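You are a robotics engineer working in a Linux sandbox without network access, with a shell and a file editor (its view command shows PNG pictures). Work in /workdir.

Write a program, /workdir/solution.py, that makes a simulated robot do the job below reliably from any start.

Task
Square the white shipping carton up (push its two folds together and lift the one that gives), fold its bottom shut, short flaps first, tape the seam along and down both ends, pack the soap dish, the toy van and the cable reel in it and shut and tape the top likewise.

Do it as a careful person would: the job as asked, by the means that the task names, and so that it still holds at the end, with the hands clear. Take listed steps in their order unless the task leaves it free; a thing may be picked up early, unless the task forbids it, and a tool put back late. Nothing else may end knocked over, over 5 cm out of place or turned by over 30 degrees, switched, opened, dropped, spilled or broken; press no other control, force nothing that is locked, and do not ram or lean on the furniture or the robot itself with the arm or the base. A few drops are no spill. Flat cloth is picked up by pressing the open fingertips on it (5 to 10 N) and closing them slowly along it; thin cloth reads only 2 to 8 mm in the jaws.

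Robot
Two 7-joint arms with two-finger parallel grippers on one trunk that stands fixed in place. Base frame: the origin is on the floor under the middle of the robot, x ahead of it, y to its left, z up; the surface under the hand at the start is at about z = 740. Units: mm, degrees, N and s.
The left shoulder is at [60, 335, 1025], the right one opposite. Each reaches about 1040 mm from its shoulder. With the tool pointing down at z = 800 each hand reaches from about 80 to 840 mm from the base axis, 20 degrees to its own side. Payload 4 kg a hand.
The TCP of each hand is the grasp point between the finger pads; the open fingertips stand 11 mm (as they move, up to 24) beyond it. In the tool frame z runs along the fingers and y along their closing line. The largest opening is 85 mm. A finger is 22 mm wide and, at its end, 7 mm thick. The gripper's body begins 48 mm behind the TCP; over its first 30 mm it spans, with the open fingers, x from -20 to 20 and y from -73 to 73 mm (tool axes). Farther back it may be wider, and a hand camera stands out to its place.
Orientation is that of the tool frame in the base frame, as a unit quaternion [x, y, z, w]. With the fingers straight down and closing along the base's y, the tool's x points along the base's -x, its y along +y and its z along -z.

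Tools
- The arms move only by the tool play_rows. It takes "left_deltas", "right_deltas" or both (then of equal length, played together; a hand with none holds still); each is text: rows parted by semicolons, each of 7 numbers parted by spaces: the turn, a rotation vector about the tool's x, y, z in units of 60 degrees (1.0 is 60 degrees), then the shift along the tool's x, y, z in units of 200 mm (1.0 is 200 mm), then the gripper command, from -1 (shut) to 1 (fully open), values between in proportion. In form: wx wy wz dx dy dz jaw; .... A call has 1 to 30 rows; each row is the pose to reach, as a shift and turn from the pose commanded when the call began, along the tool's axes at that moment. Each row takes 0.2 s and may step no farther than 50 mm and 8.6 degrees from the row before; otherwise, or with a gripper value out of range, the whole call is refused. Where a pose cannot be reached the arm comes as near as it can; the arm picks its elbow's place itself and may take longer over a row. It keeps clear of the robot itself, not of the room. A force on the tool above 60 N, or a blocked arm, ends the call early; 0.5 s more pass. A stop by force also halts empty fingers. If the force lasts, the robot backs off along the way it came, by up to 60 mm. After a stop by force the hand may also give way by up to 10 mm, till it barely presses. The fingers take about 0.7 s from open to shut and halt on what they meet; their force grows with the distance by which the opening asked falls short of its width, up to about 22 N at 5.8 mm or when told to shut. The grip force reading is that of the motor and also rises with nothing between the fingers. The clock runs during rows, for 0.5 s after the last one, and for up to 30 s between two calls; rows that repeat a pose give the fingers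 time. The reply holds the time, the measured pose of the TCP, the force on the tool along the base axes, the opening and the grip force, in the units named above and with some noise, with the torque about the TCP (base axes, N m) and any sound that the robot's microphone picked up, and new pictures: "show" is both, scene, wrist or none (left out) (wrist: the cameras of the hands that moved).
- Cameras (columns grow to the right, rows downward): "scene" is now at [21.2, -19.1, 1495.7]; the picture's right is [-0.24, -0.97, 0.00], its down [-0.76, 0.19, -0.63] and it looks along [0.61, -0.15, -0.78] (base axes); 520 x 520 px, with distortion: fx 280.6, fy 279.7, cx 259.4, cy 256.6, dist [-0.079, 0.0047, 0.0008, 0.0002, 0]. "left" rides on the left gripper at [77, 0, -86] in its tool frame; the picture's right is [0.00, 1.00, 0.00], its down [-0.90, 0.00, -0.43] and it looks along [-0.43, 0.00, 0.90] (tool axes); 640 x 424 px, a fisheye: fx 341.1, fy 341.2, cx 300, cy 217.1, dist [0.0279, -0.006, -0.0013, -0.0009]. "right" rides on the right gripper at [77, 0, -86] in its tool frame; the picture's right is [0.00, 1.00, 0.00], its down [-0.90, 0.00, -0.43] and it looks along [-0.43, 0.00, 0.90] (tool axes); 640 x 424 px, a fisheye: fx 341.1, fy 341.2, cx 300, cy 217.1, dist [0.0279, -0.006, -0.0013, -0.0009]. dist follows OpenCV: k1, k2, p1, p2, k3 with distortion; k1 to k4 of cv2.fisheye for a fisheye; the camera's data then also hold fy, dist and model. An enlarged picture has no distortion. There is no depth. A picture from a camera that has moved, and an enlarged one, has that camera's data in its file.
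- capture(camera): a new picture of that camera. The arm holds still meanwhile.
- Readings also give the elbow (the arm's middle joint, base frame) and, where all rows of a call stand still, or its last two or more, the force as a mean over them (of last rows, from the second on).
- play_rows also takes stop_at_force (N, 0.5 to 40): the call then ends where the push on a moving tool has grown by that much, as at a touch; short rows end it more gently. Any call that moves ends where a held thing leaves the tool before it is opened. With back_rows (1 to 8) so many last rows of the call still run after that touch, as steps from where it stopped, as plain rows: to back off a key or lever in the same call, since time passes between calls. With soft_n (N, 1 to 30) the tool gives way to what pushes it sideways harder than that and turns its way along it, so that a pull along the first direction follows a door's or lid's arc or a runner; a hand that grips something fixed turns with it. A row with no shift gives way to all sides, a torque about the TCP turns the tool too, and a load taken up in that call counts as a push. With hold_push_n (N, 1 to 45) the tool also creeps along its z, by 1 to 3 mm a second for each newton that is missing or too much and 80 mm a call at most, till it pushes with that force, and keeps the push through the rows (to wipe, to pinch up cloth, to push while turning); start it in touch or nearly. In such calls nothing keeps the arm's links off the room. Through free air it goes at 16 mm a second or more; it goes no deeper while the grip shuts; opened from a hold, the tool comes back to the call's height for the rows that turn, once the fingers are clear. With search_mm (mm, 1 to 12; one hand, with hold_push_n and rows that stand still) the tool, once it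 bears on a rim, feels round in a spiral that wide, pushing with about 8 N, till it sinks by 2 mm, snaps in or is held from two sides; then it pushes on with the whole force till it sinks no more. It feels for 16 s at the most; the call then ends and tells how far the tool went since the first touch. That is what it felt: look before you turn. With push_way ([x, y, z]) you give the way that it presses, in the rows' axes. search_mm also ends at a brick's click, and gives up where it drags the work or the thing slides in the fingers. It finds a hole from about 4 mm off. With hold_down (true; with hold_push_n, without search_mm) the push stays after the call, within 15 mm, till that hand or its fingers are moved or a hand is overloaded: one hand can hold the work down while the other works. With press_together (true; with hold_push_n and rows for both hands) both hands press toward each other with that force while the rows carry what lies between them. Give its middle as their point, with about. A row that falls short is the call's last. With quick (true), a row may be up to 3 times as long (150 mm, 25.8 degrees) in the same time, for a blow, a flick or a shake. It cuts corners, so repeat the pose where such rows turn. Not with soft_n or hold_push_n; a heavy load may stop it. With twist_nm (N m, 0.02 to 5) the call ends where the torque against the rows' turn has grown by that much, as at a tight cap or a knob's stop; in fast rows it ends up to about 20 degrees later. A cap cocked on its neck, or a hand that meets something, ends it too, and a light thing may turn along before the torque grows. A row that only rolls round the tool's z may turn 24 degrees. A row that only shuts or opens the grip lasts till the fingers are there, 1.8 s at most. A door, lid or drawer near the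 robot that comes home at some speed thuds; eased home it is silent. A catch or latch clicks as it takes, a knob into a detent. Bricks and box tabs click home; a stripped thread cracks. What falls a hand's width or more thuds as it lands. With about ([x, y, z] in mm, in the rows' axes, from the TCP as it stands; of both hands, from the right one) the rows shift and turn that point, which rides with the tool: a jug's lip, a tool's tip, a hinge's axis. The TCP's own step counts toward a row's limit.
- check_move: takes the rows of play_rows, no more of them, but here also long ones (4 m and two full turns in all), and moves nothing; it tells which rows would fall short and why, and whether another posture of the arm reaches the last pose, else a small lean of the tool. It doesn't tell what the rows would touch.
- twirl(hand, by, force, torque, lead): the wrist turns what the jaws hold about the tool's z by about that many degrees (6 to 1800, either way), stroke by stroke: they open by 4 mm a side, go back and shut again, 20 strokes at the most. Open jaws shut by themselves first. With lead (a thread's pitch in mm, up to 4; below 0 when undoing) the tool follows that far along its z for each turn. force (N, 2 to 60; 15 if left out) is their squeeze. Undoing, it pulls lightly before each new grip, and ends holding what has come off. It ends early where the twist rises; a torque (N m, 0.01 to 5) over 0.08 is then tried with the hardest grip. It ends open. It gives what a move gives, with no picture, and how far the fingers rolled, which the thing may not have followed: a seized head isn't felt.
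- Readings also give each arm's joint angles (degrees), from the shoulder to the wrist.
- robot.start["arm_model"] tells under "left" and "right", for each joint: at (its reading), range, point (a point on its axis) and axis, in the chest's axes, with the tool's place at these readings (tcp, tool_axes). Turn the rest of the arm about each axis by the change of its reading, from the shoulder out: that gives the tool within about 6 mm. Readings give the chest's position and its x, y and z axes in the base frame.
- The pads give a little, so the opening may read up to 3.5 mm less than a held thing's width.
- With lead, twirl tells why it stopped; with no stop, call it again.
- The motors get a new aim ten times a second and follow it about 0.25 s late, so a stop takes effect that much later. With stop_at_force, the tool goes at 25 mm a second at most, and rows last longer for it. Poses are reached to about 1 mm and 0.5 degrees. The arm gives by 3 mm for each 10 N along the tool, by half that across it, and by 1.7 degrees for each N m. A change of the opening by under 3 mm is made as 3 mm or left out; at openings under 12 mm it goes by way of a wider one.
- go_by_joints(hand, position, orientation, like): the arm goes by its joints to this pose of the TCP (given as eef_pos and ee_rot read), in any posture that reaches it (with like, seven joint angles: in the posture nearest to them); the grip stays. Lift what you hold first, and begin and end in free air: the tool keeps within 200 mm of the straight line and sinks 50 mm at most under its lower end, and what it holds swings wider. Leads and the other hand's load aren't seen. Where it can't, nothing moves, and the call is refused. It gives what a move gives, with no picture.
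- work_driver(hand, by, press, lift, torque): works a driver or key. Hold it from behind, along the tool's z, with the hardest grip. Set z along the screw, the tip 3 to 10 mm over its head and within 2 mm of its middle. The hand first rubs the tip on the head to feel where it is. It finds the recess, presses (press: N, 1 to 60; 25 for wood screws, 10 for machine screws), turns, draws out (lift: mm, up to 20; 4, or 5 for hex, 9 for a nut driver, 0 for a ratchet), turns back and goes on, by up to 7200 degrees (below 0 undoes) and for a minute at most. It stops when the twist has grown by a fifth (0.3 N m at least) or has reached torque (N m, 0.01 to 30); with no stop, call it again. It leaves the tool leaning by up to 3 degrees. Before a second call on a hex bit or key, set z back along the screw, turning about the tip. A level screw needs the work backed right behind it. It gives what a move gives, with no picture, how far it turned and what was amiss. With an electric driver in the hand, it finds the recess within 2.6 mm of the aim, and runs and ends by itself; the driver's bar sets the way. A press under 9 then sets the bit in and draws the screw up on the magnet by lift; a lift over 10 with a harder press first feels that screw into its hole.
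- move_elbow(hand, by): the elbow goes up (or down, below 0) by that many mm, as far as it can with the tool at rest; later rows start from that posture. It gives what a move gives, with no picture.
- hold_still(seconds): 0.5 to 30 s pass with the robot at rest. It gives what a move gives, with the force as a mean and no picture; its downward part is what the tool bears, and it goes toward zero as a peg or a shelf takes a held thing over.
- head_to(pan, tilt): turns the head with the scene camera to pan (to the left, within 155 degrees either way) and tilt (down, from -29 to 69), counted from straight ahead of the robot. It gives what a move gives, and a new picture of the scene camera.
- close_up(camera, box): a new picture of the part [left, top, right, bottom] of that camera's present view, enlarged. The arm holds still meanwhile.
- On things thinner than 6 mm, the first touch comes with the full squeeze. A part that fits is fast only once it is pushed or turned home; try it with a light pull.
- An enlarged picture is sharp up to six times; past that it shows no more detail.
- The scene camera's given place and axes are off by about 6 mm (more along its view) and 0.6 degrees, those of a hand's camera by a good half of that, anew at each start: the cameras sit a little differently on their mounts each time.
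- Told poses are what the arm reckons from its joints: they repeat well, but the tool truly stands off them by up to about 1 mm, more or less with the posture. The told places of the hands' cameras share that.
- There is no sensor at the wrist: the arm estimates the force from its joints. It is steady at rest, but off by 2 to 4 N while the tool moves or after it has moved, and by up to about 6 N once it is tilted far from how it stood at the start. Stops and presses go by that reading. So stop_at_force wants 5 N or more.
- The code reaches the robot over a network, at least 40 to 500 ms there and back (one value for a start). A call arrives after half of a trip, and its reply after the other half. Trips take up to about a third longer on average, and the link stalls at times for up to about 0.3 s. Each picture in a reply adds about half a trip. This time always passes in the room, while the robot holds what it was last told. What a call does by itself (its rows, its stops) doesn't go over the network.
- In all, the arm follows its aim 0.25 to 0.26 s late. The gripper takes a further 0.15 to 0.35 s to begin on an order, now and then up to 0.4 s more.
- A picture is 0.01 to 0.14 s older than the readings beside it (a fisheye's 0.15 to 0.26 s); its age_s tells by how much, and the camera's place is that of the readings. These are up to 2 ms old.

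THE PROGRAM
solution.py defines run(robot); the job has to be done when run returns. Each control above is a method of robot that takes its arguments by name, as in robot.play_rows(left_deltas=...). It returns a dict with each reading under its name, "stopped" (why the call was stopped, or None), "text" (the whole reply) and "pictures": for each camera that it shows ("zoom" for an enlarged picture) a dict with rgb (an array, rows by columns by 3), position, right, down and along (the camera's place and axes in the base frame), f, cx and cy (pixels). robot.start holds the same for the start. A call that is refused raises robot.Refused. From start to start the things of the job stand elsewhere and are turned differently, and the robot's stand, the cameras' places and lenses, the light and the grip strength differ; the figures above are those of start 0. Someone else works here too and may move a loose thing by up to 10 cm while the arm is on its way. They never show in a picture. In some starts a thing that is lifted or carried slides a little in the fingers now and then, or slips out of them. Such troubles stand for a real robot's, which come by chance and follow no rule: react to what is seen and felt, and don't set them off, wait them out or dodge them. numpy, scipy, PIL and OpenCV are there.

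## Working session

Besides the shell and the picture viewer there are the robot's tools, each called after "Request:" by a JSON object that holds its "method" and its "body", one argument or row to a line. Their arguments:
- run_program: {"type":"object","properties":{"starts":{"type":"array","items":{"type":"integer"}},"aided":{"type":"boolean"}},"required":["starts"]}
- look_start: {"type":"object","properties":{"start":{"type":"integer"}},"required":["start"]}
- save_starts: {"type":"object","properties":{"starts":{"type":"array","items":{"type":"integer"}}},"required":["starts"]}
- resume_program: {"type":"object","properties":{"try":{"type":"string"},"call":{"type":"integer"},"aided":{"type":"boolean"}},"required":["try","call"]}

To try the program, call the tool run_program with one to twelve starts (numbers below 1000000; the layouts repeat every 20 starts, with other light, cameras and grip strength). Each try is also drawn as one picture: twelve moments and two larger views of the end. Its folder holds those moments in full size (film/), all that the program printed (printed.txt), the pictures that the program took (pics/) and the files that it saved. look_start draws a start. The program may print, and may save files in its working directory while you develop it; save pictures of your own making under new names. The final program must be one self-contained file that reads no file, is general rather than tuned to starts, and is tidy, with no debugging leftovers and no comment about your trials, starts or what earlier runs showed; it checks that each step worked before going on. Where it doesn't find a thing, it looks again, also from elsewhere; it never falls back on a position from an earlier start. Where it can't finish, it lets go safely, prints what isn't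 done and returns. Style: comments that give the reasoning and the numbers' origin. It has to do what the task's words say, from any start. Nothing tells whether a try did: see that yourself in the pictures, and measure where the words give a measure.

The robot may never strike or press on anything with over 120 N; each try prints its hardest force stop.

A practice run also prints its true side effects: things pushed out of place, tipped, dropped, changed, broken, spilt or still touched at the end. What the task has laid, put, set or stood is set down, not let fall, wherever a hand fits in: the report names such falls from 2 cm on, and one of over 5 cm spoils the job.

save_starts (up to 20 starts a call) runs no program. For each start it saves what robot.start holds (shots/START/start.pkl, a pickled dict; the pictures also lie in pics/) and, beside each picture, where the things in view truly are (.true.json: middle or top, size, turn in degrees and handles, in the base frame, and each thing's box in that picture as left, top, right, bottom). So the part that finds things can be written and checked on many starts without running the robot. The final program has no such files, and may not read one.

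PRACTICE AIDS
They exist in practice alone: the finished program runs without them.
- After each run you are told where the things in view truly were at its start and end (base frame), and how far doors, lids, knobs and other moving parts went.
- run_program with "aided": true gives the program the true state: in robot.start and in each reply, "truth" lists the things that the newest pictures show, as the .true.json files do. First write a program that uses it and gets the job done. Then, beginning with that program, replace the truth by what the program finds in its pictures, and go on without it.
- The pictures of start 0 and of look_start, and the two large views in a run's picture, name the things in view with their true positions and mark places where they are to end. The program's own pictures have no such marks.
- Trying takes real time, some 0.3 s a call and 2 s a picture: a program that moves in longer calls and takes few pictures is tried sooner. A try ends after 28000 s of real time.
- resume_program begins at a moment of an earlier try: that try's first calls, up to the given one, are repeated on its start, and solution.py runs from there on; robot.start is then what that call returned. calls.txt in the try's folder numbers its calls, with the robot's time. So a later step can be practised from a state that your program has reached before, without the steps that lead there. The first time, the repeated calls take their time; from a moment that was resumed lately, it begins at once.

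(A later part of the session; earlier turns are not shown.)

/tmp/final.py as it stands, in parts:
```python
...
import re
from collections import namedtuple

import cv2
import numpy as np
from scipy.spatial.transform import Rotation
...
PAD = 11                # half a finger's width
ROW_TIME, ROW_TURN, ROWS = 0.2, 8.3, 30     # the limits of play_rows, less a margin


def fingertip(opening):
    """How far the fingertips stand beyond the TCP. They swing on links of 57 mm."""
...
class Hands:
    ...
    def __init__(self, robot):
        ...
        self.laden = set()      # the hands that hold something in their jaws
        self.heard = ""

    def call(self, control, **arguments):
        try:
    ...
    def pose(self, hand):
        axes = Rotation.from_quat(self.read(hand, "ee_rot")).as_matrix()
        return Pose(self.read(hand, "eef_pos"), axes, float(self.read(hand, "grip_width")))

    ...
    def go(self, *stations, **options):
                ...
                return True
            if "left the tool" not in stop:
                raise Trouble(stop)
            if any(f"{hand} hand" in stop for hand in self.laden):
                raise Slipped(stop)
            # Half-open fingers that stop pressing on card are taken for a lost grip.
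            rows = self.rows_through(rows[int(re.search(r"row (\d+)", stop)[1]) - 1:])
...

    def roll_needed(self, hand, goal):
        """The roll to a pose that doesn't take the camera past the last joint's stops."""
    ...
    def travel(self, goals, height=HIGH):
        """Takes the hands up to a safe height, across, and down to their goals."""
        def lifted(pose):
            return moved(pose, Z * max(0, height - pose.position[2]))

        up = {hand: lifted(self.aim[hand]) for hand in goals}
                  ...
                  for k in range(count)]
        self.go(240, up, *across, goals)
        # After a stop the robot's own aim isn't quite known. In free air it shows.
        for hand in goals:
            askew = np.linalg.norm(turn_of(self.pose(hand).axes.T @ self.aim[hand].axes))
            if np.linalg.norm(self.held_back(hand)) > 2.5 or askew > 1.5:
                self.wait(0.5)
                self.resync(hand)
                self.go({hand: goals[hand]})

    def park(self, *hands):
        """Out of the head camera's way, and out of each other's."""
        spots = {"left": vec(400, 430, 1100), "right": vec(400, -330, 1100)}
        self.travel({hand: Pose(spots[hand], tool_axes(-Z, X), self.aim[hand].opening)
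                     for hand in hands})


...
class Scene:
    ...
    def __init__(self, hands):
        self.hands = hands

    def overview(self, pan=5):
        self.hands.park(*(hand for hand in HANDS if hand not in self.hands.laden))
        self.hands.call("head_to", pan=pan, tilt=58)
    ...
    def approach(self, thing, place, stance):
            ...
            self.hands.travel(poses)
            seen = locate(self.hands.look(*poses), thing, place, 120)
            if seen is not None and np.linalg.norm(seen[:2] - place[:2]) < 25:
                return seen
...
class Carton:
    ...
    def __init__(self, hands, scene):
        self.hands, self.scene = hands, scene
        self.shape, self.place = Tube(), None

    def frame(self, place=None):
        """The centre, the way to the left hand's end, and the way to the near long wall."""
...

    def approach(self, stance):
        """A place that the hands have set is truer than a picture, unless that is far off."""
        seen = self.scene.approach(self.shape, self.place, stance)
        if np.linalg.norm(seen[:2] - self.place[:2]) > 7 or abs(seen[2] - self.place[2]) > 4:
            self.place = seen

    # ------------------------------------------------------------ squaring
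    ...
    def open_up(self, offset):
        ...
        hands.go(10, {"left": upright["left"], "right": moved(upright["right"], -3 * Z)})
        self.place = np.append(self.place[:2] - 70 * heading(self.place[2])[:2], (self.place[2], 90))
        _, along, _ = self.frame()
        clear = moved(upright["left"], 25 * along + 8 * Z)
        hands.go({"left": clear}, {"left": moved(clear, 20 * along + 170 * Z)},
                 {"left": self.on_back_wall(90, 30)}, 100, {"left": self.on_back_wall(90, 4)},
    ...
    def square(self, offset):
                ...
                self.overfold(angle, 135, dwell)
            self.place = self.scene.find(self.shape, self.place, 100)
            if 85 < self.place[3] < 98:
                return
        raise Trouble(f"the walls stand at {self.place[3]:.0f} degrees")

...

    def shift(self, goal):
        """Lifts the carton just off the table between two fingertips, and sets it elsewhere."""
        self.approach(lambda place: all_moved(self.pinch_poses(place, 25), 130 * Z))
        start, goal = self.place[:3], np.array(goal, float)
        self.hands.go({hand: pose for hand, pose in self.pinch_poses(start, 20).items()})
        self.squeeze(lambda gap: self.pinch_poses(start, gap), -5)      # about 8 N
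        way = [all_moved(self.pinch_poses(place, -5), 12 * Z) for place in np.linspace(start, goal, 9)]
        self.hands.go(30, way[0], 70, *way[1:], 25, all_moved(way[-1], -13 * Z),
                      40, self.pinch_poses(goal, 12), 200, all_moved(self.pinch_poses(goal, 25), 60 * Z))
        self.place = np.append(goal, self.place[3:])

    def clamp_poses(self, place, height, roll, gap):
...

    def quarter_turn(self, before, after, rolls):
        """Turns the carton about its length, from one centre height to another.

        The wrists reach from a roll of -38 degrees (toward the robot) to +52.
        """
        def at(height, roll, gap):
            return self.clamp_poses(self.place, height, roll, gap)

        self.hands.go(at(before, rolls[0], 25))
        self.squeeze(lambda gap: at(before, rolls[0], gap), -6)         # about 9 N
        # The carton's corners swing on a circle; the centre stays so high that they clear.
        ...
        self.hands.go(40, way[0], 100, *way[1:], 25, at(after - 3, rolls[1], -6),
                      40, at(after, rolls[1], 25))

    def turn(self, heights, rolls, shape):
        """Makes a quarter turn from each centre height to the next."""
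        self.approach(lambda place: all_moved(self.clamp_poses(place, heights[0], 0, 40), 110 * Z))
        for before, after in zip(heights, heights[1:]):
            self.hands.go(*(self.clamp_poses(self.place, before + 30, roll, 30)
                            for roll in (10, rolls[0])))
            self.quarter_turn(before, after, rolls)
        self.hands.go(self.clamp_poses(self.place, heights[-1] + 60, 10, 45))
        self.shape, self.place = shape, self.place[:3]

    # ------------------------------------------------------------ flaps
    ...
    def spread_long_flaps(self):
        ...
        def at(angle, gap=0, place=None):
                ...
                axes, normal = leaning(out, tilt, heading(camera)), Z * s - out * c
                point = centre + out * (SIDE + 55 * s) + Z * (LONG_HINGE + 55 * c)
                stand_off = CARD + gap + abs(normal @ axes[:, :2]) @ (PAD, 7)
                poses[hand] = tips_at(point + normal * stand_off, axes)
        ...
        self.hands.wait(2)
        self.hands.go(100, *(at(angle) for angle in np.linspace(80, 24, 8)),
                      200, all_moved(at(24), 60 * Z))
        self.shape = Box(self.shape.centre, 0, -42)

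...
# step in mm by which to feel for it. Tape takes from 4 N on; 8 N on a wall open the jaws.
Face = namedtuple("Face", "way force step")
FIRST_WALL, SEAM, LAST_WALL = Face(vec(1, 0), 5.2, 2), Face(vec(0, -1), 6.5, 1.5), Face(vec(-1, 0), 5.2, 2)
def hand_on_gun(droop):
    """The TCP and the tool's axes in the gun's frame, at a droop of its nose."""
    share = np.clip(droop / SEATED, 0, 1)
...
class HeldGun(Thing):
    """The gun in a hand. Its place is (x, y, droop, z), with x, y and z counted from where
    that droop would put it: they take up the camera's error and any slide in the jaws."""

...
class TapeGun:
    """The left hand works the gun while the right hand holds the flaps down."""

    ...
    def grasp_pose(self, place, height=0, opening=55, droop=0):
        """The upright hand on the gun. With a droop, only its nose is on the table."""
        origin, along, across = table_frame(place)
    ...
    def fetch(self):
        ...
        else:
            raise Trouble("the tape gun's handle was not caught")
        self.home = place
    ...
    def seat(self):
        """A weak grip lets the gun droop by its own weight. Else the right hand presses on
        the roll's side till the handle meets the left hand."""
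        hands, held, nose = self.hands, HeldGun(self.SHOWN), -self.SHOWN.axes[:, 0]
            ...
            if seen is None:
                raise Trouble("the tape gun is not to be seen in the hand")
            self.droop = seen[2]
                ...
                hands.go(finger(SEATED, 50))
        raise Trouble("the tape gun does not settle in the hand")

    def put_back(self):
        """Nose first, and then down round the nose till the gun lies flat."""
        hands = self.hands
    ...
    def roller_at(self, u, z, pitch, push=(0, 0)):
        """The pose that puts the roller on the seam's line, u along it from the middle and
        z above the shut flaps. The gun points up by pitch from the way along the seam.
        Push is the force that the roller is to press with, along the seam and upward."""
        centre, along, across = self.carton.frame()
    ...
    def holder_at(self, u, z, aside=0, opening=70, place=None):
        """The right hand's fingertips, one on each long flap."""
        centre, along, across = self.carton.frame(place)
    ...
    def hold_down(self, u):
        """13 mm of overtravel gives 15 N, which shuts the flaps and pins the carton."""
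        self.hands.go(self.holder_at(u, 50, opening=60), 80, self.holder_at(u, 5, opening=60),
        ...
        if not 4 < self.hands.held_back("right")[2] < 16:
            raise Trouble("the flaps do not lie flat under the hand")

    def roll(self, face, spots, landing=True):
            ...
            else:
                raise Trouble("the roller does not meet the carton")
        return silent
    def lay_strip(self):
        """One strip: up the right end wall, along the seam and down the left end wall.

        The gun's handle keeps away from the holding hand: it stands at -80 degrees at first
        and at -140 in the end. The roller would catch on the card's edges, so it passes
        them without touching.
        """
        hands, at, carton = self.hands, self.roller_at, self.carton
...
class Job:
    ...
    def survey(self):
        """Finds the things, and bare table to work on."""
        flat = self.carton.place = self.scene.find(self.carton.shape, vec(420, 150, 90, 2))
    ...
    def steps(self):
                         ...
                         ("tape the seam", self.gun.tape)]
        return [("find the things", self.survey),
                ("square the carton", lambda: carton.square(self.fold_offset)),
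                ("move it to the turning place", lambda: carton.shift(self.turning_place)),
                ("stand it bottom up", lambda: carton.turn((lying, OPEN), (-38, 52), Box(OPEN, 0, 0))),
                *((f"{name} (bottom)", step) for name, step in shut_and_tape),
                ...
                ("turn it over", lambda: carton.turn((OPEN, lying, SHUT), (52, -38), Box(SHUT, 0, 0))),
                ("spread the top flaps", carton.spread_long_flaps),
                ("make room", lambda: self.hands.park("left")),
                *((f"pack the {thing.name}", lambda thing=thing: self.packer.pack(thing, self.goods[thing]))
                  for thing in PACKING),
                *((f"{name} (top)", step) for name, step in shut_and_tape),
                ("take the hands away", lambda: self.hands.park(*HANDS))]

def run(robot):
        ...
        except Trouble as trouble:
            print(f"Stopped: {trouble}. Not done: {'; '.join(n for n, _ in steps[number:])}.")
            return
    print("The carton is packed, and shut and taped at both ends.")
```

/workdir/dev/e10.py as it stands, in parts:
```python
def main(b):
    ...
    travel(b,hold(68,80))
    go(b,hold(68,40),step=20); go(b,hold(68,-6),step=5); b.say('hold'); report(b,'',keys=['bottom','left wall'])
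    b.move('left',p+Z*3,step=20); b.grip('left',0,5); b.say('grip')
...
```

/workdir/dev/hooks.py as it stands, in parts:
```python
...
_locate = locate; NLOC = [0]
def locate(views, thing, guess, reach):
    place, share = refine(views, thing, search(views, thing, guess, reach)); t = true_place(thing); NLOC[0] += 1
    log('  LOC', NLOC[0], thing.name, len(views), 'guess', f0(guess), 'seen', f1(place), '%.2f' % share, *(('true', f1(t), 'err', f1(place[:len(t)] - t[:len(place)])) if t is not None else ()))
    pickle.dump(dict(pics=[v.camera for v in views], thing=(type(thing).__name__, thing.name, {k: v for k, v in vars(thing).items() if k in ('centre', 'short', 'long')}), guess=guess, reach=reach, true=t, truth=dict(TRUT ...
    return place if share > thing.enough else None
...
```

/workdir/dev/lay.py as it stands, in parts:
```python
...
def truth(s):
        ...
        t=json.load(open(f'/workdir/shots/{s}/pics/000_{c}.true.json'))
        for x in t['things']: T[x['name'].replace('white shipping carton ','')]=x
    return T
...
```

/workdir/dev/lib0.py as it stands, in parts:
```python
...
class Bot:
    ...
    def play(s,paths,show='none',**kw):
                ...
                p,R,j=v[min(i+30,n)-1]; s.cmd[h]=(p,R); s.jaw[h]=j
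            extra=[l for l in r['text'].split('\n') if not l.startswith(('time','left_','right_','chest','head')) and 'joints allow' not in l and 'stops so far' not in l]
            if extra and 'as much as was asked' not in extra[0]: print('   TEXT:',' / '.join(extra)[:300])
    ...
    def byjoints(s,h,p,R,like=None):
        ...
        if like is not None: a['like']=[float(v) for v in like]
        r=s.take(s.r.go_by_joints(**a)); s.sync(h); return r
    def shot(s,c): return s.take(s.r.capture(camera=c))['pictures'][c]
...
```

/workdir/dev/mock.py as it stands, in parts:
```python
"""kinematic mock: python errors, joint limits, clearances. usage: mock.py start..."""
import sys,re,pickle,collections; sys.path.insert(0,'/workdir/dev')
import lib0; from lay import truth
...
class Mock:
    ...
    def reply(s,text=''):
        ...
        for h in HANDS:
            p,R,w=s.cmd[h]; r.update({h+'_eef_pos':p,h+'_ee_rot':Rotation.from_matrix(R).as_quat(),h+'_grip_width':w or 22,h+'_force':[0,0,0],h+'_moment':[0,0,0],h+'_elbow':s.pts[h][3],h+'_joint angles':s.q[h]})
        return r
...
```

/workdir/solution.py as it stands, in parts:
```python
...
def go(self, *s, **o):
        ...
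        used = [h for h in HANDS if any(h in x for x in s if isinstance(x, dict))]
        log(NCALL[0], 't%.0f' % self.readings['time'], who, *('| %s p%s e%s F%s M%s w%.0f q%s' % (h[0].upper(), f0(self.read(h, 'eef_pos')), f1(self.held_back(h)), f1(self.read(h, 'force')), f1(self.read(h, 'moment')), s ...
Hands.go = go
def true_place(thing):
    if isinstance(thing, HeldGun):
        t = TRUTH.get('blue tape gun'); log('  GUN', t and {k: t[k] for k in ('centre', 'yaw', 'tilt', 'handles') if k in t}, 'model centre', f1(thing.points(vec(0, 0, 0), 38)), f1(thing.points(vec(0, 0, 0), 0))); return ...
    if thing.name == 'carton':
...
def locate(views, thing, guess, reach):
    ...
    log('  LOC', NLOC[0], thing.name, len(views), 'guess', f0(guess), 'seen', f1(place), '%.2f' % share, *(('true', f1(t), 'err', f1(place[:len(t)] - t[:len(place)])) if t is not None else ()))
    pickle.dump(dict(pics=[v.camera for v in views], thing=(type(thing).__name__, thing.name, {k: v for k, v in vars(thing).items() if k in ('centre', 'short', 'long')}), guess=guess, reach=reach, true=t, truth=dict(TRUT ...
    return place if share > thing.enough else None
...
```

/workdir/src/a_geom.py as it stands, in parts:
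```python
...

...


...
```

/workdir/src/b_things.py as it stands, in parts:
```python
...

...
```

```bash
cd /workdir; cp -r src /tmp/src_040; sed -n 70,200p dev/mock.py; python3 - <<'E'
import sys; sys.path.insert(0,'dev')
from sub import sub
sub('a','''class Slipped(Trouble):
    """What a hand held has left its fingers."""
''','''class OutOfReach(Trouble):
    """An arm fell short of a pose."""
''')
sub('b','''        self.turns = turns      # headings to try, counted from the expected one
''','''        self.turns = turns

    def variants(self, guess):
        """The places at a guessed spot that a search begins with."""
        return [vec(*guess[:2], guess[2] + turn, *guess[3:]) for turn in self.turns]
''',
'''    """The carton before it is stood up: it lies on a long wall, with its flaps out.
''','''    """The carton before it is square: it lies on a long wall, with its flaps out.
''',
'''    spacing = 25
    centre = SIDE + CARD    # height of its centre, once it is square

    def __init__(self):
        super().__init__("carton", "white", None)
''','''    spacing = 25
    centre = SIDE + CARD

    def __init__(self, angles):
        super().__init__("carton", "white", None)
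        self.angles = angles    # that it may have

    def variants(self, guess):
        return [place for angle in self.angles for place in super().variants((*guess[:3], angle))]
''',
'''class Box(Thing):
    """The standing carton: the height of its centre, and how far the short and the
    long flaps of its upper end are folded in (0 is upright, 90 shut)."""

    spacing = 20

    def __init__(self, centre, short, long):
        self.centre, self.short, self.long = centre, short, long
        shape = [block((-END - CARD, END + CARD), (-SIDE - CARD, SIDE + CARD),
                       (0, centre + LONG_HINGE))]
''','''class Lying(Thing):
    """The square carton on a long wall. Its bottom end, open or shut, faces the robot."""

    spacing = 25
    centre = SIDE + CARD    # above the table

    def __init__(self, bottom):
        super().__init__("carton", "white", [
            block((-END - CARD, END + CARD), (-OPEN, bottom), (0, 2 * self.centre))])


class Box(Thing):
    """The standing carton: the height of its centre, and how far the short and the
    long flaps of its upper end are folded in (0 is upright, 90 shut)."""

    spacing = 20
    enough = 0.3        # from close by, much of it shows against the white leaflet

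    def __init__(self, centre, short, long):
        self.centre, self.short, self.long = centre, short, long
        shape = [block((-END - CARD, END + CARD), (-SIDE - CARD, SIDE + CARD),
                       (0, centre + LONG_HINGE))]
''',
'''            shape += [np.array([side * out * (half - r * s) + end * span + Z * (centre + hinge + r * c)
                                for r in (0, FLAP) for end in (-1, 1)])
                      for side in (-1, 1) if angle < 90]
''','''            shape += [np.array([side * out * (half - r * s) + Z * (centre + hinge + r * c) + corner
                                for r in (0, FLAP) for corner in (-span, span)])
                      for side in (-1, 1) if angle < 90]
''',
'''(52, 54))], range(-42, 43, 7))''','''(52, 54))], range(0, 360, 8))''')
sub('c','''            "orange": ramp(gb, 0.08, 0.25) * ramp(rg, 0.05, 0.14),
''','''            "brown": ramp(warmth, 0.03, 0.17),
''',
'''    for turn in thing.turns:
        place = np.array(guess, float)
        place[2] += turn
        score''','''    for place in thing.variants(guess):
        score''',
'''def locate(views, thing, guess, reach):
    """The thing's place within reach of a guess, or None if the views don't show it."""
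    place, share = refine(views, thing, search(views, thing, guess, reach))
''','''def fit(views, thing, guess, reach):
    return refine(views, thing, search(views, thing, guess, reach))


def locate(views, thing, guess, reach):
    """The thing's place within reach of a guess, or None if the views don't show it."""
    place, share = fit(views, thing, guess, reach)
''')
E
python3 - <<'E'
import pickle,glob,numpy as np,re,time
exec(''.join(open(f).read() for f in sorted(glob.glob('/workdir/src/[abc]_*.py'))))
np.set_printoptions(precision=1,suppress=True,linewidth=200)
def loc(s,step,k=0):
    log=open(f'/workdir/runs/040_start{s}/log.txt').read()
    ns=re.findall(r'LOC (\d+)',re.search(rf'== {step} .*?(-- done|FAIL)',log,re.S)[0]); d=pickle.load(open(f'/workdir/runs/040_start{s}/loc{int(ns[k]):03d}.pkl','rb'))
    return d,[View(p) for p in d['pics']]
for s in (0,2,6,12,17):
    T=Tube((2,25,45,65,80,90))
    for step,k in((0,0),(1,-1)):
        d,V=loc(s,step,k); t0=time.time(); g=d['true']+[40,-30,5,0]; print(s,'tube',*fit(V,T,g,150),d['true'],'%.1fs'%(time.time()-t0))
    d,V=loc(s,0,1); t0=time.time(); print('  gun',*fit(V,GUN,vec(460,420,0),280),d['true'],'%.1fs'%(time.time()-t0))
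    for step in (3,9):
        d,V=loc(s,step); print('  step',step,['%.2f'%fit(V,sh,d['guess'][:3],60)[1] for sh in (Lying(OPEN),Lying(SHUT),Box(OPEN,0,0),Box(OPEN,90,90),Box(SHUT,0,0))])
E
```

```text
                s.q[h],e=s.arm[h].ik(p,R,q,it=25); s.pts[h]=s.arm[h].fk(s.q[h])[2]
                s.note('ik-'+h,-e,-3); s.note('wrist-'+h,np.linalg.norm(p-R[:,2]*310-SHOULDER[h]),258); s.note('j7-'+h,175-abs(s.q[h][6]),8)
            s.t+=.2; s.check()
        s.t+=.7; r=s.reply('heard: rip snap')
        return r
    def hold_still(s,seconds): s.t+=seconds+.2; return s.reply()
    def capture(s,camera): s.t+=.3; return s.reply()
    def head_to(s,**a): s.t+=1; return s.reply()
def one(n):
    global locate
    m=Mock(n); job=m.job=Job(m); Carton.feel_table=lambda s,p:(0,0)
    def locate(views,thing,guess,reach):
        if isinstance(thing,HeldGun): m.k=getattr(m,'k',0)+1; return vec(0,0,0 if m.k%2 else 38,0)
        if thing.name!='carton':
            t=m.T.get('blue tape gun' if thing is GUN else thing.name); return vec(*t['centre'][:2],t['yaw']) if t else vec(450,400,0)
        if reach>200: i=m.T['inside']; y=wrap(i['yaw']+180); return vec(*(vec(*i['top'])+45*heading(y-90))[:2],y,2)
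        return np.array(guess)
    o=[]
    for name,step in job.steps(): m.step=name; step()
    o.append(f'{n}: t={m.t:.0f} calls={m.calls} W={job.turning_place} T={job.taping_place} off={job.fold_offset}')
    return o[0],m.worst
if __name__=='__main__':
    from multiprocessing import Pool
    ns=[int(a) for a in sys.argv[1:]] or list(range(20)); agg=collections.defaultdict(list)
    for n,(o,w) in zip(ns,Pool(8).map(one,ns)):
        print(o)
        for k,v in w.items(): agg[k].append((v[0],n,*v[1:]))
    for k,v in agg.items(): print(k,len(v),sorted(v)[0])
0 tube [473.6 143.3  91.7   2.8] 0.9375 [474.  131.8  91.    2. ] 0.2s
0 tube [473.7  73.7  91.   89.8] 0.8541666666666666 [474.   60.8  91.   91.9] 0.2s
  gun [516.4 368.2  11.6] 0.9302325581395349 [515. 356.  11.] 0.5s
  step 3 ['0.68', '0.48', '0.28', '0.54', '0.43']
  step 9 ['0.36', '0.38', '0.29', '0.65', '0.72']
2 tube [354.6 202.7  99.7   6.3] 1.0 [351.3 182.8 100.    2. ] 0.2s
2 tube [370.3 130.3 100.5  90.8] 0.8645833333333334 [366.2 112.6 101.   92. ] 0.2s
  gun [424.2 566.3   8. ] 0.9651162790697675 [414. 535.   7.] 0.5s
  step 3 ['0.57', '0.48', '0.36', '0.54', '0.41']
  step 9 ['0.34', '0.31', '0.36', '0.64', '0.71']
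6 tube [341.1  14.5  87.3   4.7] 0.9270833333333334 [339.9  17.6  87.    0. ] 0.2s
6 tube [341.8 -54.8  87.7  90.6] 0.8229166666666666 [337.9 -53.4  87.   91.9] 0.2s
  gun [458.4 354.5 354.3] 0.9767441860465116 [455. 354.  -7.] 0.4s
  step 3 ['0.67', '0.60', '0.23', '0.51', '0.42']
  step 9 ['0.33', '0.39', '0.31', '0.73', '0.76']
12 tube [369.2 274.9  82.9   3.5] 0.9791666666666666 [370.7 266.5  83.    2. ] 0.2s
12 tube [364.3 205.2  83.5  91.1] 0.8333333333333334 [365.8 200.3  84.   91.9] 0.2s
  gun [419.9 478.1   5.3] 0.9883720930232558 [417. 470.   5.] 0.5s
  step 3 ['0.79', '0.66', '0.31', '0.43', '0.37']
  step 9 ['0.32', '0.41', '0.42', '0.78', '0.81']
17 tube [359.3 247.8  90.1   4.3] 0.9791666666666666 [360. 245.  90.   2.] 0.2s
17 tube [361.5 170.3  90.3  91.7] 0.8541666666666666 [362.  171.   90.   91.9] 0.2s
  gun [452.7 533.4 353. ] 0.9069767441860465 [451. 530.  -8.] 0.4s
  step 3 ['0.58', '0.55', '0.31', '0.44', '0.39']
  step 9 ['0.34', '0.33', '0.35', '0.70', '0.76']
```

```bash
cd /workdir; python3 - <<'E'
import sys; sys.path.insert(0,'dev')
from sub import sub
sub('b','''    def __init__(self, angles):
        super().__init__("carton", "white", None)
        self.angles = angles    # that it may have

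    def variants(self, guess):
        return [place for angle in self.angles for place in super().variants((*guess[:3], angle))]
''','''    def __init__(self):
        super().__init__("carton", "white", None)

    def variants(self, guess):
        return [vec(*guess[:2], guess[2] + turn, angle)
                for turn in self.turns for angle in (2, 25, 45, 65, 80, 90)]
''')
sub('d','''ROW_TIME, ROW_TURN, ROWS = 0.2, 8.3, 30     # the limits of play_rows, less a margin
''','''ROW_TIME, ROW_TURN, ROWS = 0.2, 8.3, 30     # the limits of play_rows, less a margin
# The elbow up and outward, away from the other arm. The two arms' joints read alike.
USUAL_JOINTS = (-45, 8, -45, 92, 6, 84, 0)
''',
'''        self.heard = ""

    def call''','''        self.heard = ""         # all sounds so far

    def call''',
'''            if "left the tool" not in stop:
                raise Trouble(stop)
            if any(f"{hand} hand" in stop for hand in self.laden):
                raise Slipped(stop)
''','''            if "left the tool" not in stop:
                raise (OutOfReach if "out of reach" in stop else Trouble)(stop)
            if any(f"{hand} hand" in stop for hand in self.laden):
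                raise Trouble(stop)
''',
'''    def roll_needed(''','''    def swing_to(self, hand, pose, joints):
        """Goes by the joints, in the posture next to the given one."""
        self.call("go_by_joints", hand=hand, position=pose.position.tolist(), like=list(joints),
                  orientation=Rotation.from_matrix(pose.axes).as_quat().tolist())
        self.aim[hand] = pose._replace(opening=self.aim[hand].opening)

    def roll_needed(''',
'''        def lifted(pose):
            return moved(pose, Z * max(0, height - pose.position[2]))
''','''        def lifted(pose, more=0):
            return moved(pose, Z * max(0, height + more - pose.position[2]))
''',
'''        self.go(240, up, *across, goals)
''','''        try:
            self.go(240, up, *across, goals)
        except OutOfReach:      # a joint has met its stop; by the joints a hand may sink 50 mm
            for hand, goal in goals.items():
                joints = self.read(hand, "joint angles").tolist()
                self.swing_to(hand, lifted(self.aim[hand], 50), joints)
                self.swing_to(hand, lifted(goal, 50), USUAL_JOINTS)
            self.go(240, goals)
''',
'''        """Out of the head camera's way, and out of each other's."""
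        spots = {"left": vec(400, 430, 1100), "right": vec(400, -330, 1100)}
        self.travel({hand: Pose(spots[hand], tool_axes(-Z, X), self.aim[hand].opening)
                     for hand in hands})
''','''        """Out of the head camera's way and of each other's, and in the usual posture."""
        spots = {"left": vec(400, 430, HIGH + 50), "right": vec(400, -330, HIGH + 50)}
        goals = {hand: Pose(spots[hand], tool_axes(-Z, X), self.aim[hand].opening)
                 for hand in hands}
        if any(np.linalg.norm(self.aim[hand].position - spots[hand]) > 1 for hand in hands):
            self.travel(goals)
        for hand in hands:
            if abs(self.read(hand, "joint angles") - USUAL_JOINTS)[:3].max() > 35:
                self.swing_to(hand, goals[hand], USUAL_JOINTS)

    def retreat(self):
        """Draws both hands back along their fingers, which frees them from any contact."""
        self.go(60, {hand: moved(pose, -40 * pose.axes[:, 2]) for hand, pose in self.aim.items()})
''')
sub('e','''        self.hands = hands

    def overview''','''        self.hands = hands
        self.views = []         # from the hands, at the last approach

    def overview''',
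'''            seen = locate(self.hands.look(*poses), thing, place, 120)
''','''            self.views = self.hands.look(*poses)
            seen = locate(self.views, thing, place, 120)
''')
sub('f','''        self.shape, self.place = Tube(), None
''','''        self.shape, self.place = Tube(), None
        self.berth = None       # where it is to stand for the present step
''',
'''    def approach(self, stance):
        """A place that the hands have set is truer than a picture, unless that is far off."""
        seen = self.scene.approach(self.shape, self.place, stance)
        if np.linalg.norm(seen[:2] - self.place[:2]) > 7 or abs(seen[2] - self.place[2]) > 4:
            self.place = seen
''','''    def is_at(self, place, mm, degrees):
        off = self.place[:3] - place[:3]
        return np.linalg.norm(off[:2]) < mm and abs(off[2]) < degrees

    def approach(self, stance):
        """A place that the hands have set is truer than a picture, unless that is far off.
        Away from its berth there may be no room to work on the carton."""
        seen = self.scene.approach(self.shape, self.place, stance)
        if not self.is_at(seen, 7, 4):
            self.place = seen
        if self.berth is not None and not self.is_at(self.berth, 25, 8):
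            raise Trouble("the carton has been moved")
''',
'''        self.place = np.append(self.place[:2] - 70 * heading(self.place[2])[:2], (self.place[2], 90))
        _, along, _ = self.frame()
''','''        _, along, _ = self.frame()
        self.place = vec(*(self.place[:2] - 70 * along[:2]), self.place[2], 90)
''',
'''            self.place = self.scene.find(self.shape, self.place, 100)
            if 85 < self.place[3] < 98:
                return
''','''            self.place = self.scene.find(self.shape, self.place, 180)
            if 85 < self.place[3] < 98:
                self.shape, self.place = Lying(OPEN), self.place[:3]
                return
''',
'''    def shift(self, goal):
        """Lifts the carton just off the table between two fingertips, and sets it elsewhere."""
        self.approach(lambda place: all_moved(self.pinch_poses(place, 25), 130 * Z))
        start, goal = self.place[:3], np.array(goal, float)
        self.hands.go({hand: pose for hand, pose in self.pinch_poses(start, 20).items()})
        self.squeeze(lambda gap: self.pinch_poses(start, gap), -5)      # about 8 N
        way = [all_moved(self.pinch_poses(place, -5), 12 * Z) for place in np.linspace(start, goal, 9)]
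        self.hands.go(30, way[0], 70, *way[1:], 25, all_moved(way[-1], -13 * Z),
                      40, self.pinch_poses(goal, 12), 200, all_moved(self.pinch_poses(goal, 25), 60 * Z))
        self.place = np.append(goal, self.place[3:])
''','''    def bring_to(self, berth):
        """Lifts the carton just off the table between two fingertips, and sets it there."""
        at, self.berth = self.pinch_poses, None
        if not self.is_at(berth, 15, 5):
            self.approach(lambda place: all_moved(at(place, 25), 130 * Z))
            self.hands.go(at(self.place, 20))
            self.squeeze(lambda gap: at(self.place, gap), -5)       # about 8 N
            way = [all_moved(at(place, -5), 12 * Z) for place in np.linspace(self.place, berth, 9)]
            self.hands.go(30, way[0], 70, *way[1:], 25, all_moved(way[-1], -13 * Z),
                          40, at(berth, 12), 200, all_moved(at(berth, 25), 60 * Z))
            self.place = berth
        self.berth = berth
''',
'''    def quarter_turn(self, before, after, rolls):
        """Turns the carton about its length, from one centre height to another.

        The wrists reach from a roll of -38 degrees (toward the robot) to +52.
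        """
        def at(height, roll, gap):
            return self.clamp_poses(self.place, height, roll, gap)

        self.hands.go(at(before, rolls[0], 25))
''','''    def roll_over(self, before, after, rolls):
        """Turns the carton about its length, from one height of its centre to another."""
        def at(height, roll, gap):
            return self.clamp_poses(self.place, height, roll, gap)

        self.hands.go(at(before + 30, 10, 30), at(before + 30, rolls[0], 30),
                      at(before, rolls[0], 25))
''',
'''                      40, at(after, rolls[1], 25))

    def turn(self, heights, rolls, shape):
        """Makes a quarter turn from each centre height to the next."""
        self.approach(lambda place: all_moved(self.clamp_poses(place, heights[0], 0, 40), 110 * Z))
        for before, after in zip(heights, heights[1:]):
            self.hands.go(*(self.clamp_poses(self.place, before + 30, roll, 30)
                            for roll in (10, rolls[0])))
            self.quarter_turn(before, after, rolls)
        self.hands.go(self.clamp_poses(self.place, heights[-1] + 60, 10, 45))
        self.shape, self.place = shape, self.place[:3]
''','''                      40, at(after, rolls[1], 25), 200, at(after + 60, 10, 45))

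    def quarter_turn(self, after, away):
        """Turns the carton's upper side away from the robot or toward it, and looks from
        the ends whether it has come to its new shape. The wrists reach from a roll of
        -38 degrees (toward the robot) to +52."""
        def stance(place, shape):
            return all_moved(self.clamp_poses(place, shape.centre, 0, 40), 110 * Z)

        before = self.shape
        self.approach(lambda place: stance(place, before))
        try:
            self.roll_over(before.centre, after.centre, (-38, 52) if away else (52, -38))
        except Trouble:
            self.hands.retreat()
        self.hands.travel(stance(self.place, after), TABLE)
        views = self.hands.look(*HANDS)
        self.shape = max((before, after), key=lambda shape: fit(views, shape, self.place, 80)[1])
        if self.shape is before:
            raise Trouble("the carton did not turn")
''',
'''                point = centre + out * (SIDE + 55 * s) + Z * (LONG_HINGE + 55 * c)
''','''                reach = np.interp(angle, (0, 40), (57, 40))     # away from the flap's tip
                point = centre + out * (SIDE + reach * s) + Z * (LONG_HINGE + reach * c)
''',
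'''        self.hands.go(100, *(at(angle) for angle in np.linspace(80, 24, 8)),
                      200, all_moved(at(24), 60 * Z))
''','''        self.hands.go(100, *(at(angle) for angle in np.linspace(80, 30, 7)),
                      200, all_moved(at(30), 70 * Z))
''')
E
cat > src/g_tape.py <<'E'
# ---------------------------------------------------------------- taping

ROLLER = vec(141.5, -50.5, 0)   # its axle, in the gun's frame
ROLLER_RADIUS = 12
HANDLE = vec(-40, -17, 3)       # where the fingers close, just behind the roll
# Held there, the gun can turn nose down in the jaws till its handle rests against the hand.
# It is worked like that: it is steady, and it keeps the wrist away from the shoulder.
SEATED, SEATED_AT = 38, vec(-52, -17, -5)
GUN_HIGH = HIGH + 120           # the drooping nose hangs that far under the fingertips
# How far the held gun gives at its roller, in mm/N: along the handle, and across it.
GIVE = vec(1 / 1.5, 1 / 0.38)
# A face of the carton: the way to press on it (along the seam, upward), the force, and the
# step in mm by which to feel for it. Tape takes from 4 N on; 8 N on a wall open the jaws.
Face = namedtuple("Face", "way force step")
FIRST_WALL = Face(vec(1, 0), 5.2, 2)
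SEAM = Face(vec(0, -1), 6.5, 1.5)
LAST_WALL = Face(vec(-1, 0), 5.2, 2)


def hand_on_gun(droop):
    """The TCP and the tool's axes in the gun's frame, at a droop of its nose."""
    share = np.clip(droop / SEATED, 0, 1)
    return HANDLE + share * (SEATED_AT - HANDLE), turn_by(-droop * Y) @ tool_axes(-Z, -X)


class HeldGun(Thing):
    """The gun in a hand. Its place is (x, y, droop, z), with x, y and z counted from where
    that droop would put it: they take up the camera's error and any slide in the jaws."""

    def __init__(self, hand):
        super().__init__(GUN.name, GUN.colour, GUN.shape, range(-24, 31, 6))
        self.hand = hand

    def points(self, points, droop):
        tcp, axes = hand_on_gun(droop)
        return self.hand.position + (points - tcp) @ axes @ self.hand.axes.T

    def solids(self, place):
        return [self.points(solid - GUN_HALF * Z, place[2]) + place[[0, 1, 3]]
                for solid in self.shape]


class TapeGun:
    """The left hand works the gun while the right hand holds the flaps down."""

    # Above the carton and side-on to the head, with the gun's nose toward the right hand.
    SHOWN = Pose(vec(380, 120, 1150), tool_axes(-Z, heading(105)), 0)

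    def __init__(self, hands, scene, carton):
        self.hands, self.scene, self.carton = hands, scene, carton
        self.home = None        # where it belongs
        self.at_home = True
        self.droop, self.jaws = 0, 0
        self.free = None        # the force reading with the roller out of touch
        self.felt = vec(0, 0)   # how much farther the carton is felt: along the seam and the gun
        self.strips = 0         # laid on the present seam

    # ------------------------------------------------------------ taking it, putting it back

    @staticmethod
    def grasp_pose(place, height=0, opening=55, droop=0):
        """The upright hand on the gun. With a droop, only its nose is on the table."""
        origin, along, across = table_frame(place)
        nose = vec(150, 0, -GUN_HALF)
        from_nose = turn_by(droop * Y) @ (hand_on_gun(droop)[0] - nose)
        point = origin + (from_nose + (nose[0], 0, height)) @ [along, across, Z]
        return {"left": Pose(point, tool_axes(-Z, -along), opening)}

    def fetch(self):
        hands = self.hands
        place = self.home if self.at_home else self.scene.find(GUN, self.home, 450)
        for _ in range(3):
            place = self.scene.approach(GUN, place, lambda place: self.grasp_pose(place, 190, 85))
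            hands.go(self.grasp_pose(place, 45))
            blocked = hands.go(self.grasp_pose(place), stop_at_force=12)
            if not blocked and 18 < hands.grip("left", 0) < 26:     # the handle reads 22
                break
            hands.grip("left", 55)
        else:
            raise Trouble("the tape gun's handle was not caught")
        if self.at_home:
            self.home, self.at_home = place, False
        self.droop = SEATED
        hands.laden.add("left")
        hands.go(75, self.grasp_pose(place, 150, 0))

    def seat(self):
        """A weak grip lets the gun droop by its own weight. Else the right hand presses on
        the roll's side till the handle meets the left hand."""
        hands, held, nose = self.hands, HeldGun(self.SHOWN), -self.SHOWN.axes[:, 0]

        def finger(droop, gap=0):
            point = held.points(vec(75, 9.5, 28 + gap), droop)
            return {"right": tips_at(point, leaning(nose, 30, nose))}

        for force in (6, 8, 10, None):
            hands.travel({"left": self.SHOWN}, GUN_HIGH)
            seen = locate(self.scene.overview(), held, vec(0, 0, 20, 0), 30)
            if seen is None:
                raise Trouble("the tape gun is not to be seen in the hand")
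            self.droop, self.jaws = seen[2], hands.pose("left").opening
            if self.droop > SEATED - 5:
                return
            if force:
                hands.travel(finger(self.droop, 30), self.SHOWN.position[2] + 60)
                hands.go(*(finger(droop) for droop in np.linspace(self.droop, SEATED + 8, 8)),
                         stop_at_force=force)
                hands.go(finger(SEATED, 50))
        raise Trouble("the tape gun does not settle in the hand")

    def put_back(self):
        """Nose first, and then down round the nose till the gun lies flat."""
        hands = self.hands
        hands.travel(self.grasp_pose(self.home, 25, 0, self.droop), GUN_HIGH)
        hands.go(50, *(self.grasp_pose(self.home, 0, 0, droop)
                       for droop in np.linspace(self.droop, 0, 7)))
        hands.laden.discard("left")
        self.at_home = True
        hands.grip("left", 55)
        hands.go(self.grasp_pose(self.home, 120))

    # ------------------------------------------------------------ laying tape

    def roller_at(self, u, z, pitch, push=(0, 0)):
        """The pose that puts the roller on the seam's line, u along it from the middle and
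        z above the shut flaps. The gun points up by pitch from the way along the seam.
        Push is the force that the roller is to press with, along the seam and upward."""
        centre, along, across = self.carton.frame()
        c, s = cos_sin(pitch)
        gun = np.column_stack([along * c + Z * s, along * s - Z * c, across])
        force = along * push[0] + Z * push[1]
        roller = (centre + along * (u + self.felt[0]) + Z * (SHUT + z) + gun[:, 0] * self.felt[1]
                  + gun[:, :2] @ (GIVE * (force @ gun[:, :2])))
        tcp, axes = hand_on_gun(self.droop)
        return {"left": Pose(roller + gun @ (tcp - ROLLER), gun @ axes, 0)}

    def holder_at(self, u, z, aside=0, opening=70, place=None):
        """The right hand's fingertips, one on each long flap."""
        centre, along, across = self.carton.frame(place)
        point = centre + along * u + Z * (SHUT + z) - across * aside
        return {"right": tips_at(point, tool_axes(-Z, along), opening)}

    def hold_down(self, u):
        """13 mm of overtravel gives 15 N, which shuts the flaps and pins the carton."""
        self.hands.go(self.holder_at(u, 50, opening=60), 80, self.holder_at(u, 5, opening=60),
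                      30, self.holder_at(u, -13, opening=60))
        if not 4 < self.hands.held_back("right")[2] < 16:
            raise Trouble("the flaps do not lie flat under the hand")

    def pressing(self, face):
        way = face.way @ [self.carton.frame()[1], Z]
        return (self.free - self.hands.read("left", "force")) @ way

    def roll(self, face, spots, landing=True):
        """Rolls over spots 20 mm apart. Tape comes off the roll with a rip at about each.

        Till that is heard the roller goes in step by step, but to little more than its
        force, and not so far that the gun prises the jaws open. When it lands on a face it
        begins eight steps short, and allows for the force reading's error.
        """
        hands, deeper = self.hands, face.step * face.way * (1, -1)
        if landing:
            self.free = hands.read("left", "force")
            self.felt = self.felt - 8 * deeper
        for number, spot in enumerate(spots):
            most = face.force + (2.5 if landing and number == 0 else 0.5)
            since = len(hands.heard)
            for steps in range(22):
                hands.go(30, self.roller_at(*spot, face.way * face.force))
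                if "rip" in hands.heard[since:]:
                    self.felt = self.felt + deeper * (steps > 0)
                    break
                if self.pressing(face) > most or hands.pose("left").opening > self.jaws + 1.5:
                    self.felt = self.felt - deeper * (steps > 0)
                    break
                self.felt = self.felt + deeper
            else:
                raise Trouble("the roller does not meet the carton")

    def cut(self, u, z, since):
        """Raising the handle brings the blade down on the tape, which parts with a snap."""
        for pitch in (-140, -132, -126, -121, -116, -111):
            if "snap" in self.hands.heard[since:] or self.pressing(LAST_WALL) > 12:
                break
            self.hands.go(30, self.roller_at(u, z, pitch, (-3, 0)))
        return "snap" in self.hands.heard[since:]

    def lay_strip(self):
        """One strip: up the right end wall, along the seam and down the left end wall.

        The gun's handle keeps away from the holding hand: it stands at -80 degrees at first
        and at -149 in the end, 20 degrees short of where the blade touches. The roller
        would catch on the card's edges, so it passes them without touching.
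        """
        hands, at, carton = self.hands, self.roller_at, self.carton
        wall, top = END + CARD + ROLLER_RADIUS, ROLLER_RADIUS
        self.felt = vec(0, 0)
        hands.travel(at(-wall - 22, 60, -82), GUN_HIGH)
        carton.approach(lambda place: self.holder_at(68, 130, opening=85, place=place))
        self.hold_down(68)
        hands.go(100, at(-wall - 22, 60, -82), at(-wall - 22, -50, -80))
        self.roll(FIRST_WALL, [(-wall, z, -80) for z in (-50, -30, -11)])
        hands.go(30, at(-wall - 4, -11, -80), at(-wall - 4, 14, -80), at(-110, 28, -75),
                 at(-90, 28, -70))
        self.roll(SEAM, [(u, top, -70) for u in (-90, -70, -50, -30)])
        carton.shape = Box(carton.shape.centre, 90, 90)
        # The tape now holds the flaps. The right hand goes round the gun, to its other side.
        hands.go(60, self.holder_at(68, 10), 200, self.holder_at(68, 60),
                 self.holder_at(68, 60, 135), self.holder_at(-70, 60, 135))
        self.roll(SEAM, [(u, top, -74 - 0.6 * (u + 20)) for u in range(-10, 71, 20)], False)
        hands.go(self.holder_at(-70, 60))
        self.hold_down(-70)
        self.roll(SEAM, [(90, top, -130)], False)
        hands.go(40, at(98, 20, -135), at(wall, 20, -142), at(wall + 14, 5, -149),
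                 at(wall + 14, -13, -149))
        since = len(hands.heard)
        self.roll(LAST_WALL, [(wall, z, -149) for z in (-13, -31, -50)])
        parted = self.cut(wall, -52, since)
        hands.go(60, at(wall + 30, -52, -125), 150, at(wall + 40, 70, -115))
        hands.go(60, self.holder_at(-70, 10), 200, self.holder_at(-70, 80))
        self.strips += 1
        if not parted:
            raise Trouble("the tape was not cut")

    def inspect(self):
        """Looks at the brown strip from both ends. It is laid 60 mm down each wall; after
        a second strip, over half of that will do."""
        def stance(place):
            return {hand: moved(pose, 60 * Z)._replace(opening=85)
                    for hand, pose in carton.flap_poses(place, True, 0, 30).items()}

        def taped(view, us, zs):
            centre, along, across = carton.frame(refine([view], carton.shape, carton.place)[0])
            points = centre + block(us, (-10, 0, 10), SHUT + vec(*zs)) @ [along, across, Z]
            seen = view.sample("brown", points.reshape(len(us), 3, len(zs), 3).reshape(-1, len(zs), 3))
            return (seen > 0.5).reshape(len(us), 3, len(zs)).any(axis=1)

        carton = self.carton
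        carton.place = self.scene.approach(carton.shape, carton.place, stance)
        depths = (-15, -35, -57) if self.strips == 1 else (-15, -35)
        for view, side in zip(self.scene.views, (1, -1)):
            if not taped(view, [side * (END + CARD)], depths).all():
                raise Trouble("the tape does not reach down an end")
        if not np.any([taped(view, range(-90, 91, 20), [0]) for view in self.scene.views], 0).all():
            raise Trouble("the tape does not cover the seam")

    def tape(self):
        self.hands.park("right")
        self.fetch()
        self.seat()
        self.lay_strip()
        self.hands.park("right")
        self.put_back()
        self.hands.park("left")
        self.inspect()
        self.strips = 0


E
cat > src/h_pack.py <<'E'
# ---------------------------------------------------------------- packing

FLOOR = 7       # the inside of the shut bottom, above the table

# For each of the goods: its width in the jaws, the fingertips' height above its foot, the
# hand's tilt toward its camera, where it is lowered (along and across the carton), the
# camera's heading there (from the carton's), and how far along it ends.
Packing = namedtuple("Packing", "width tips tilt spot camera end")
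# The hand's linkage is 136 mm wide, so upright it stays within 30 mm of the middle. The van
# pushes the dish on toward one end, and the reel gets to the other in a leaning hand. The
# van, the tallest, ends in the middle, where the short flaps don't dip.
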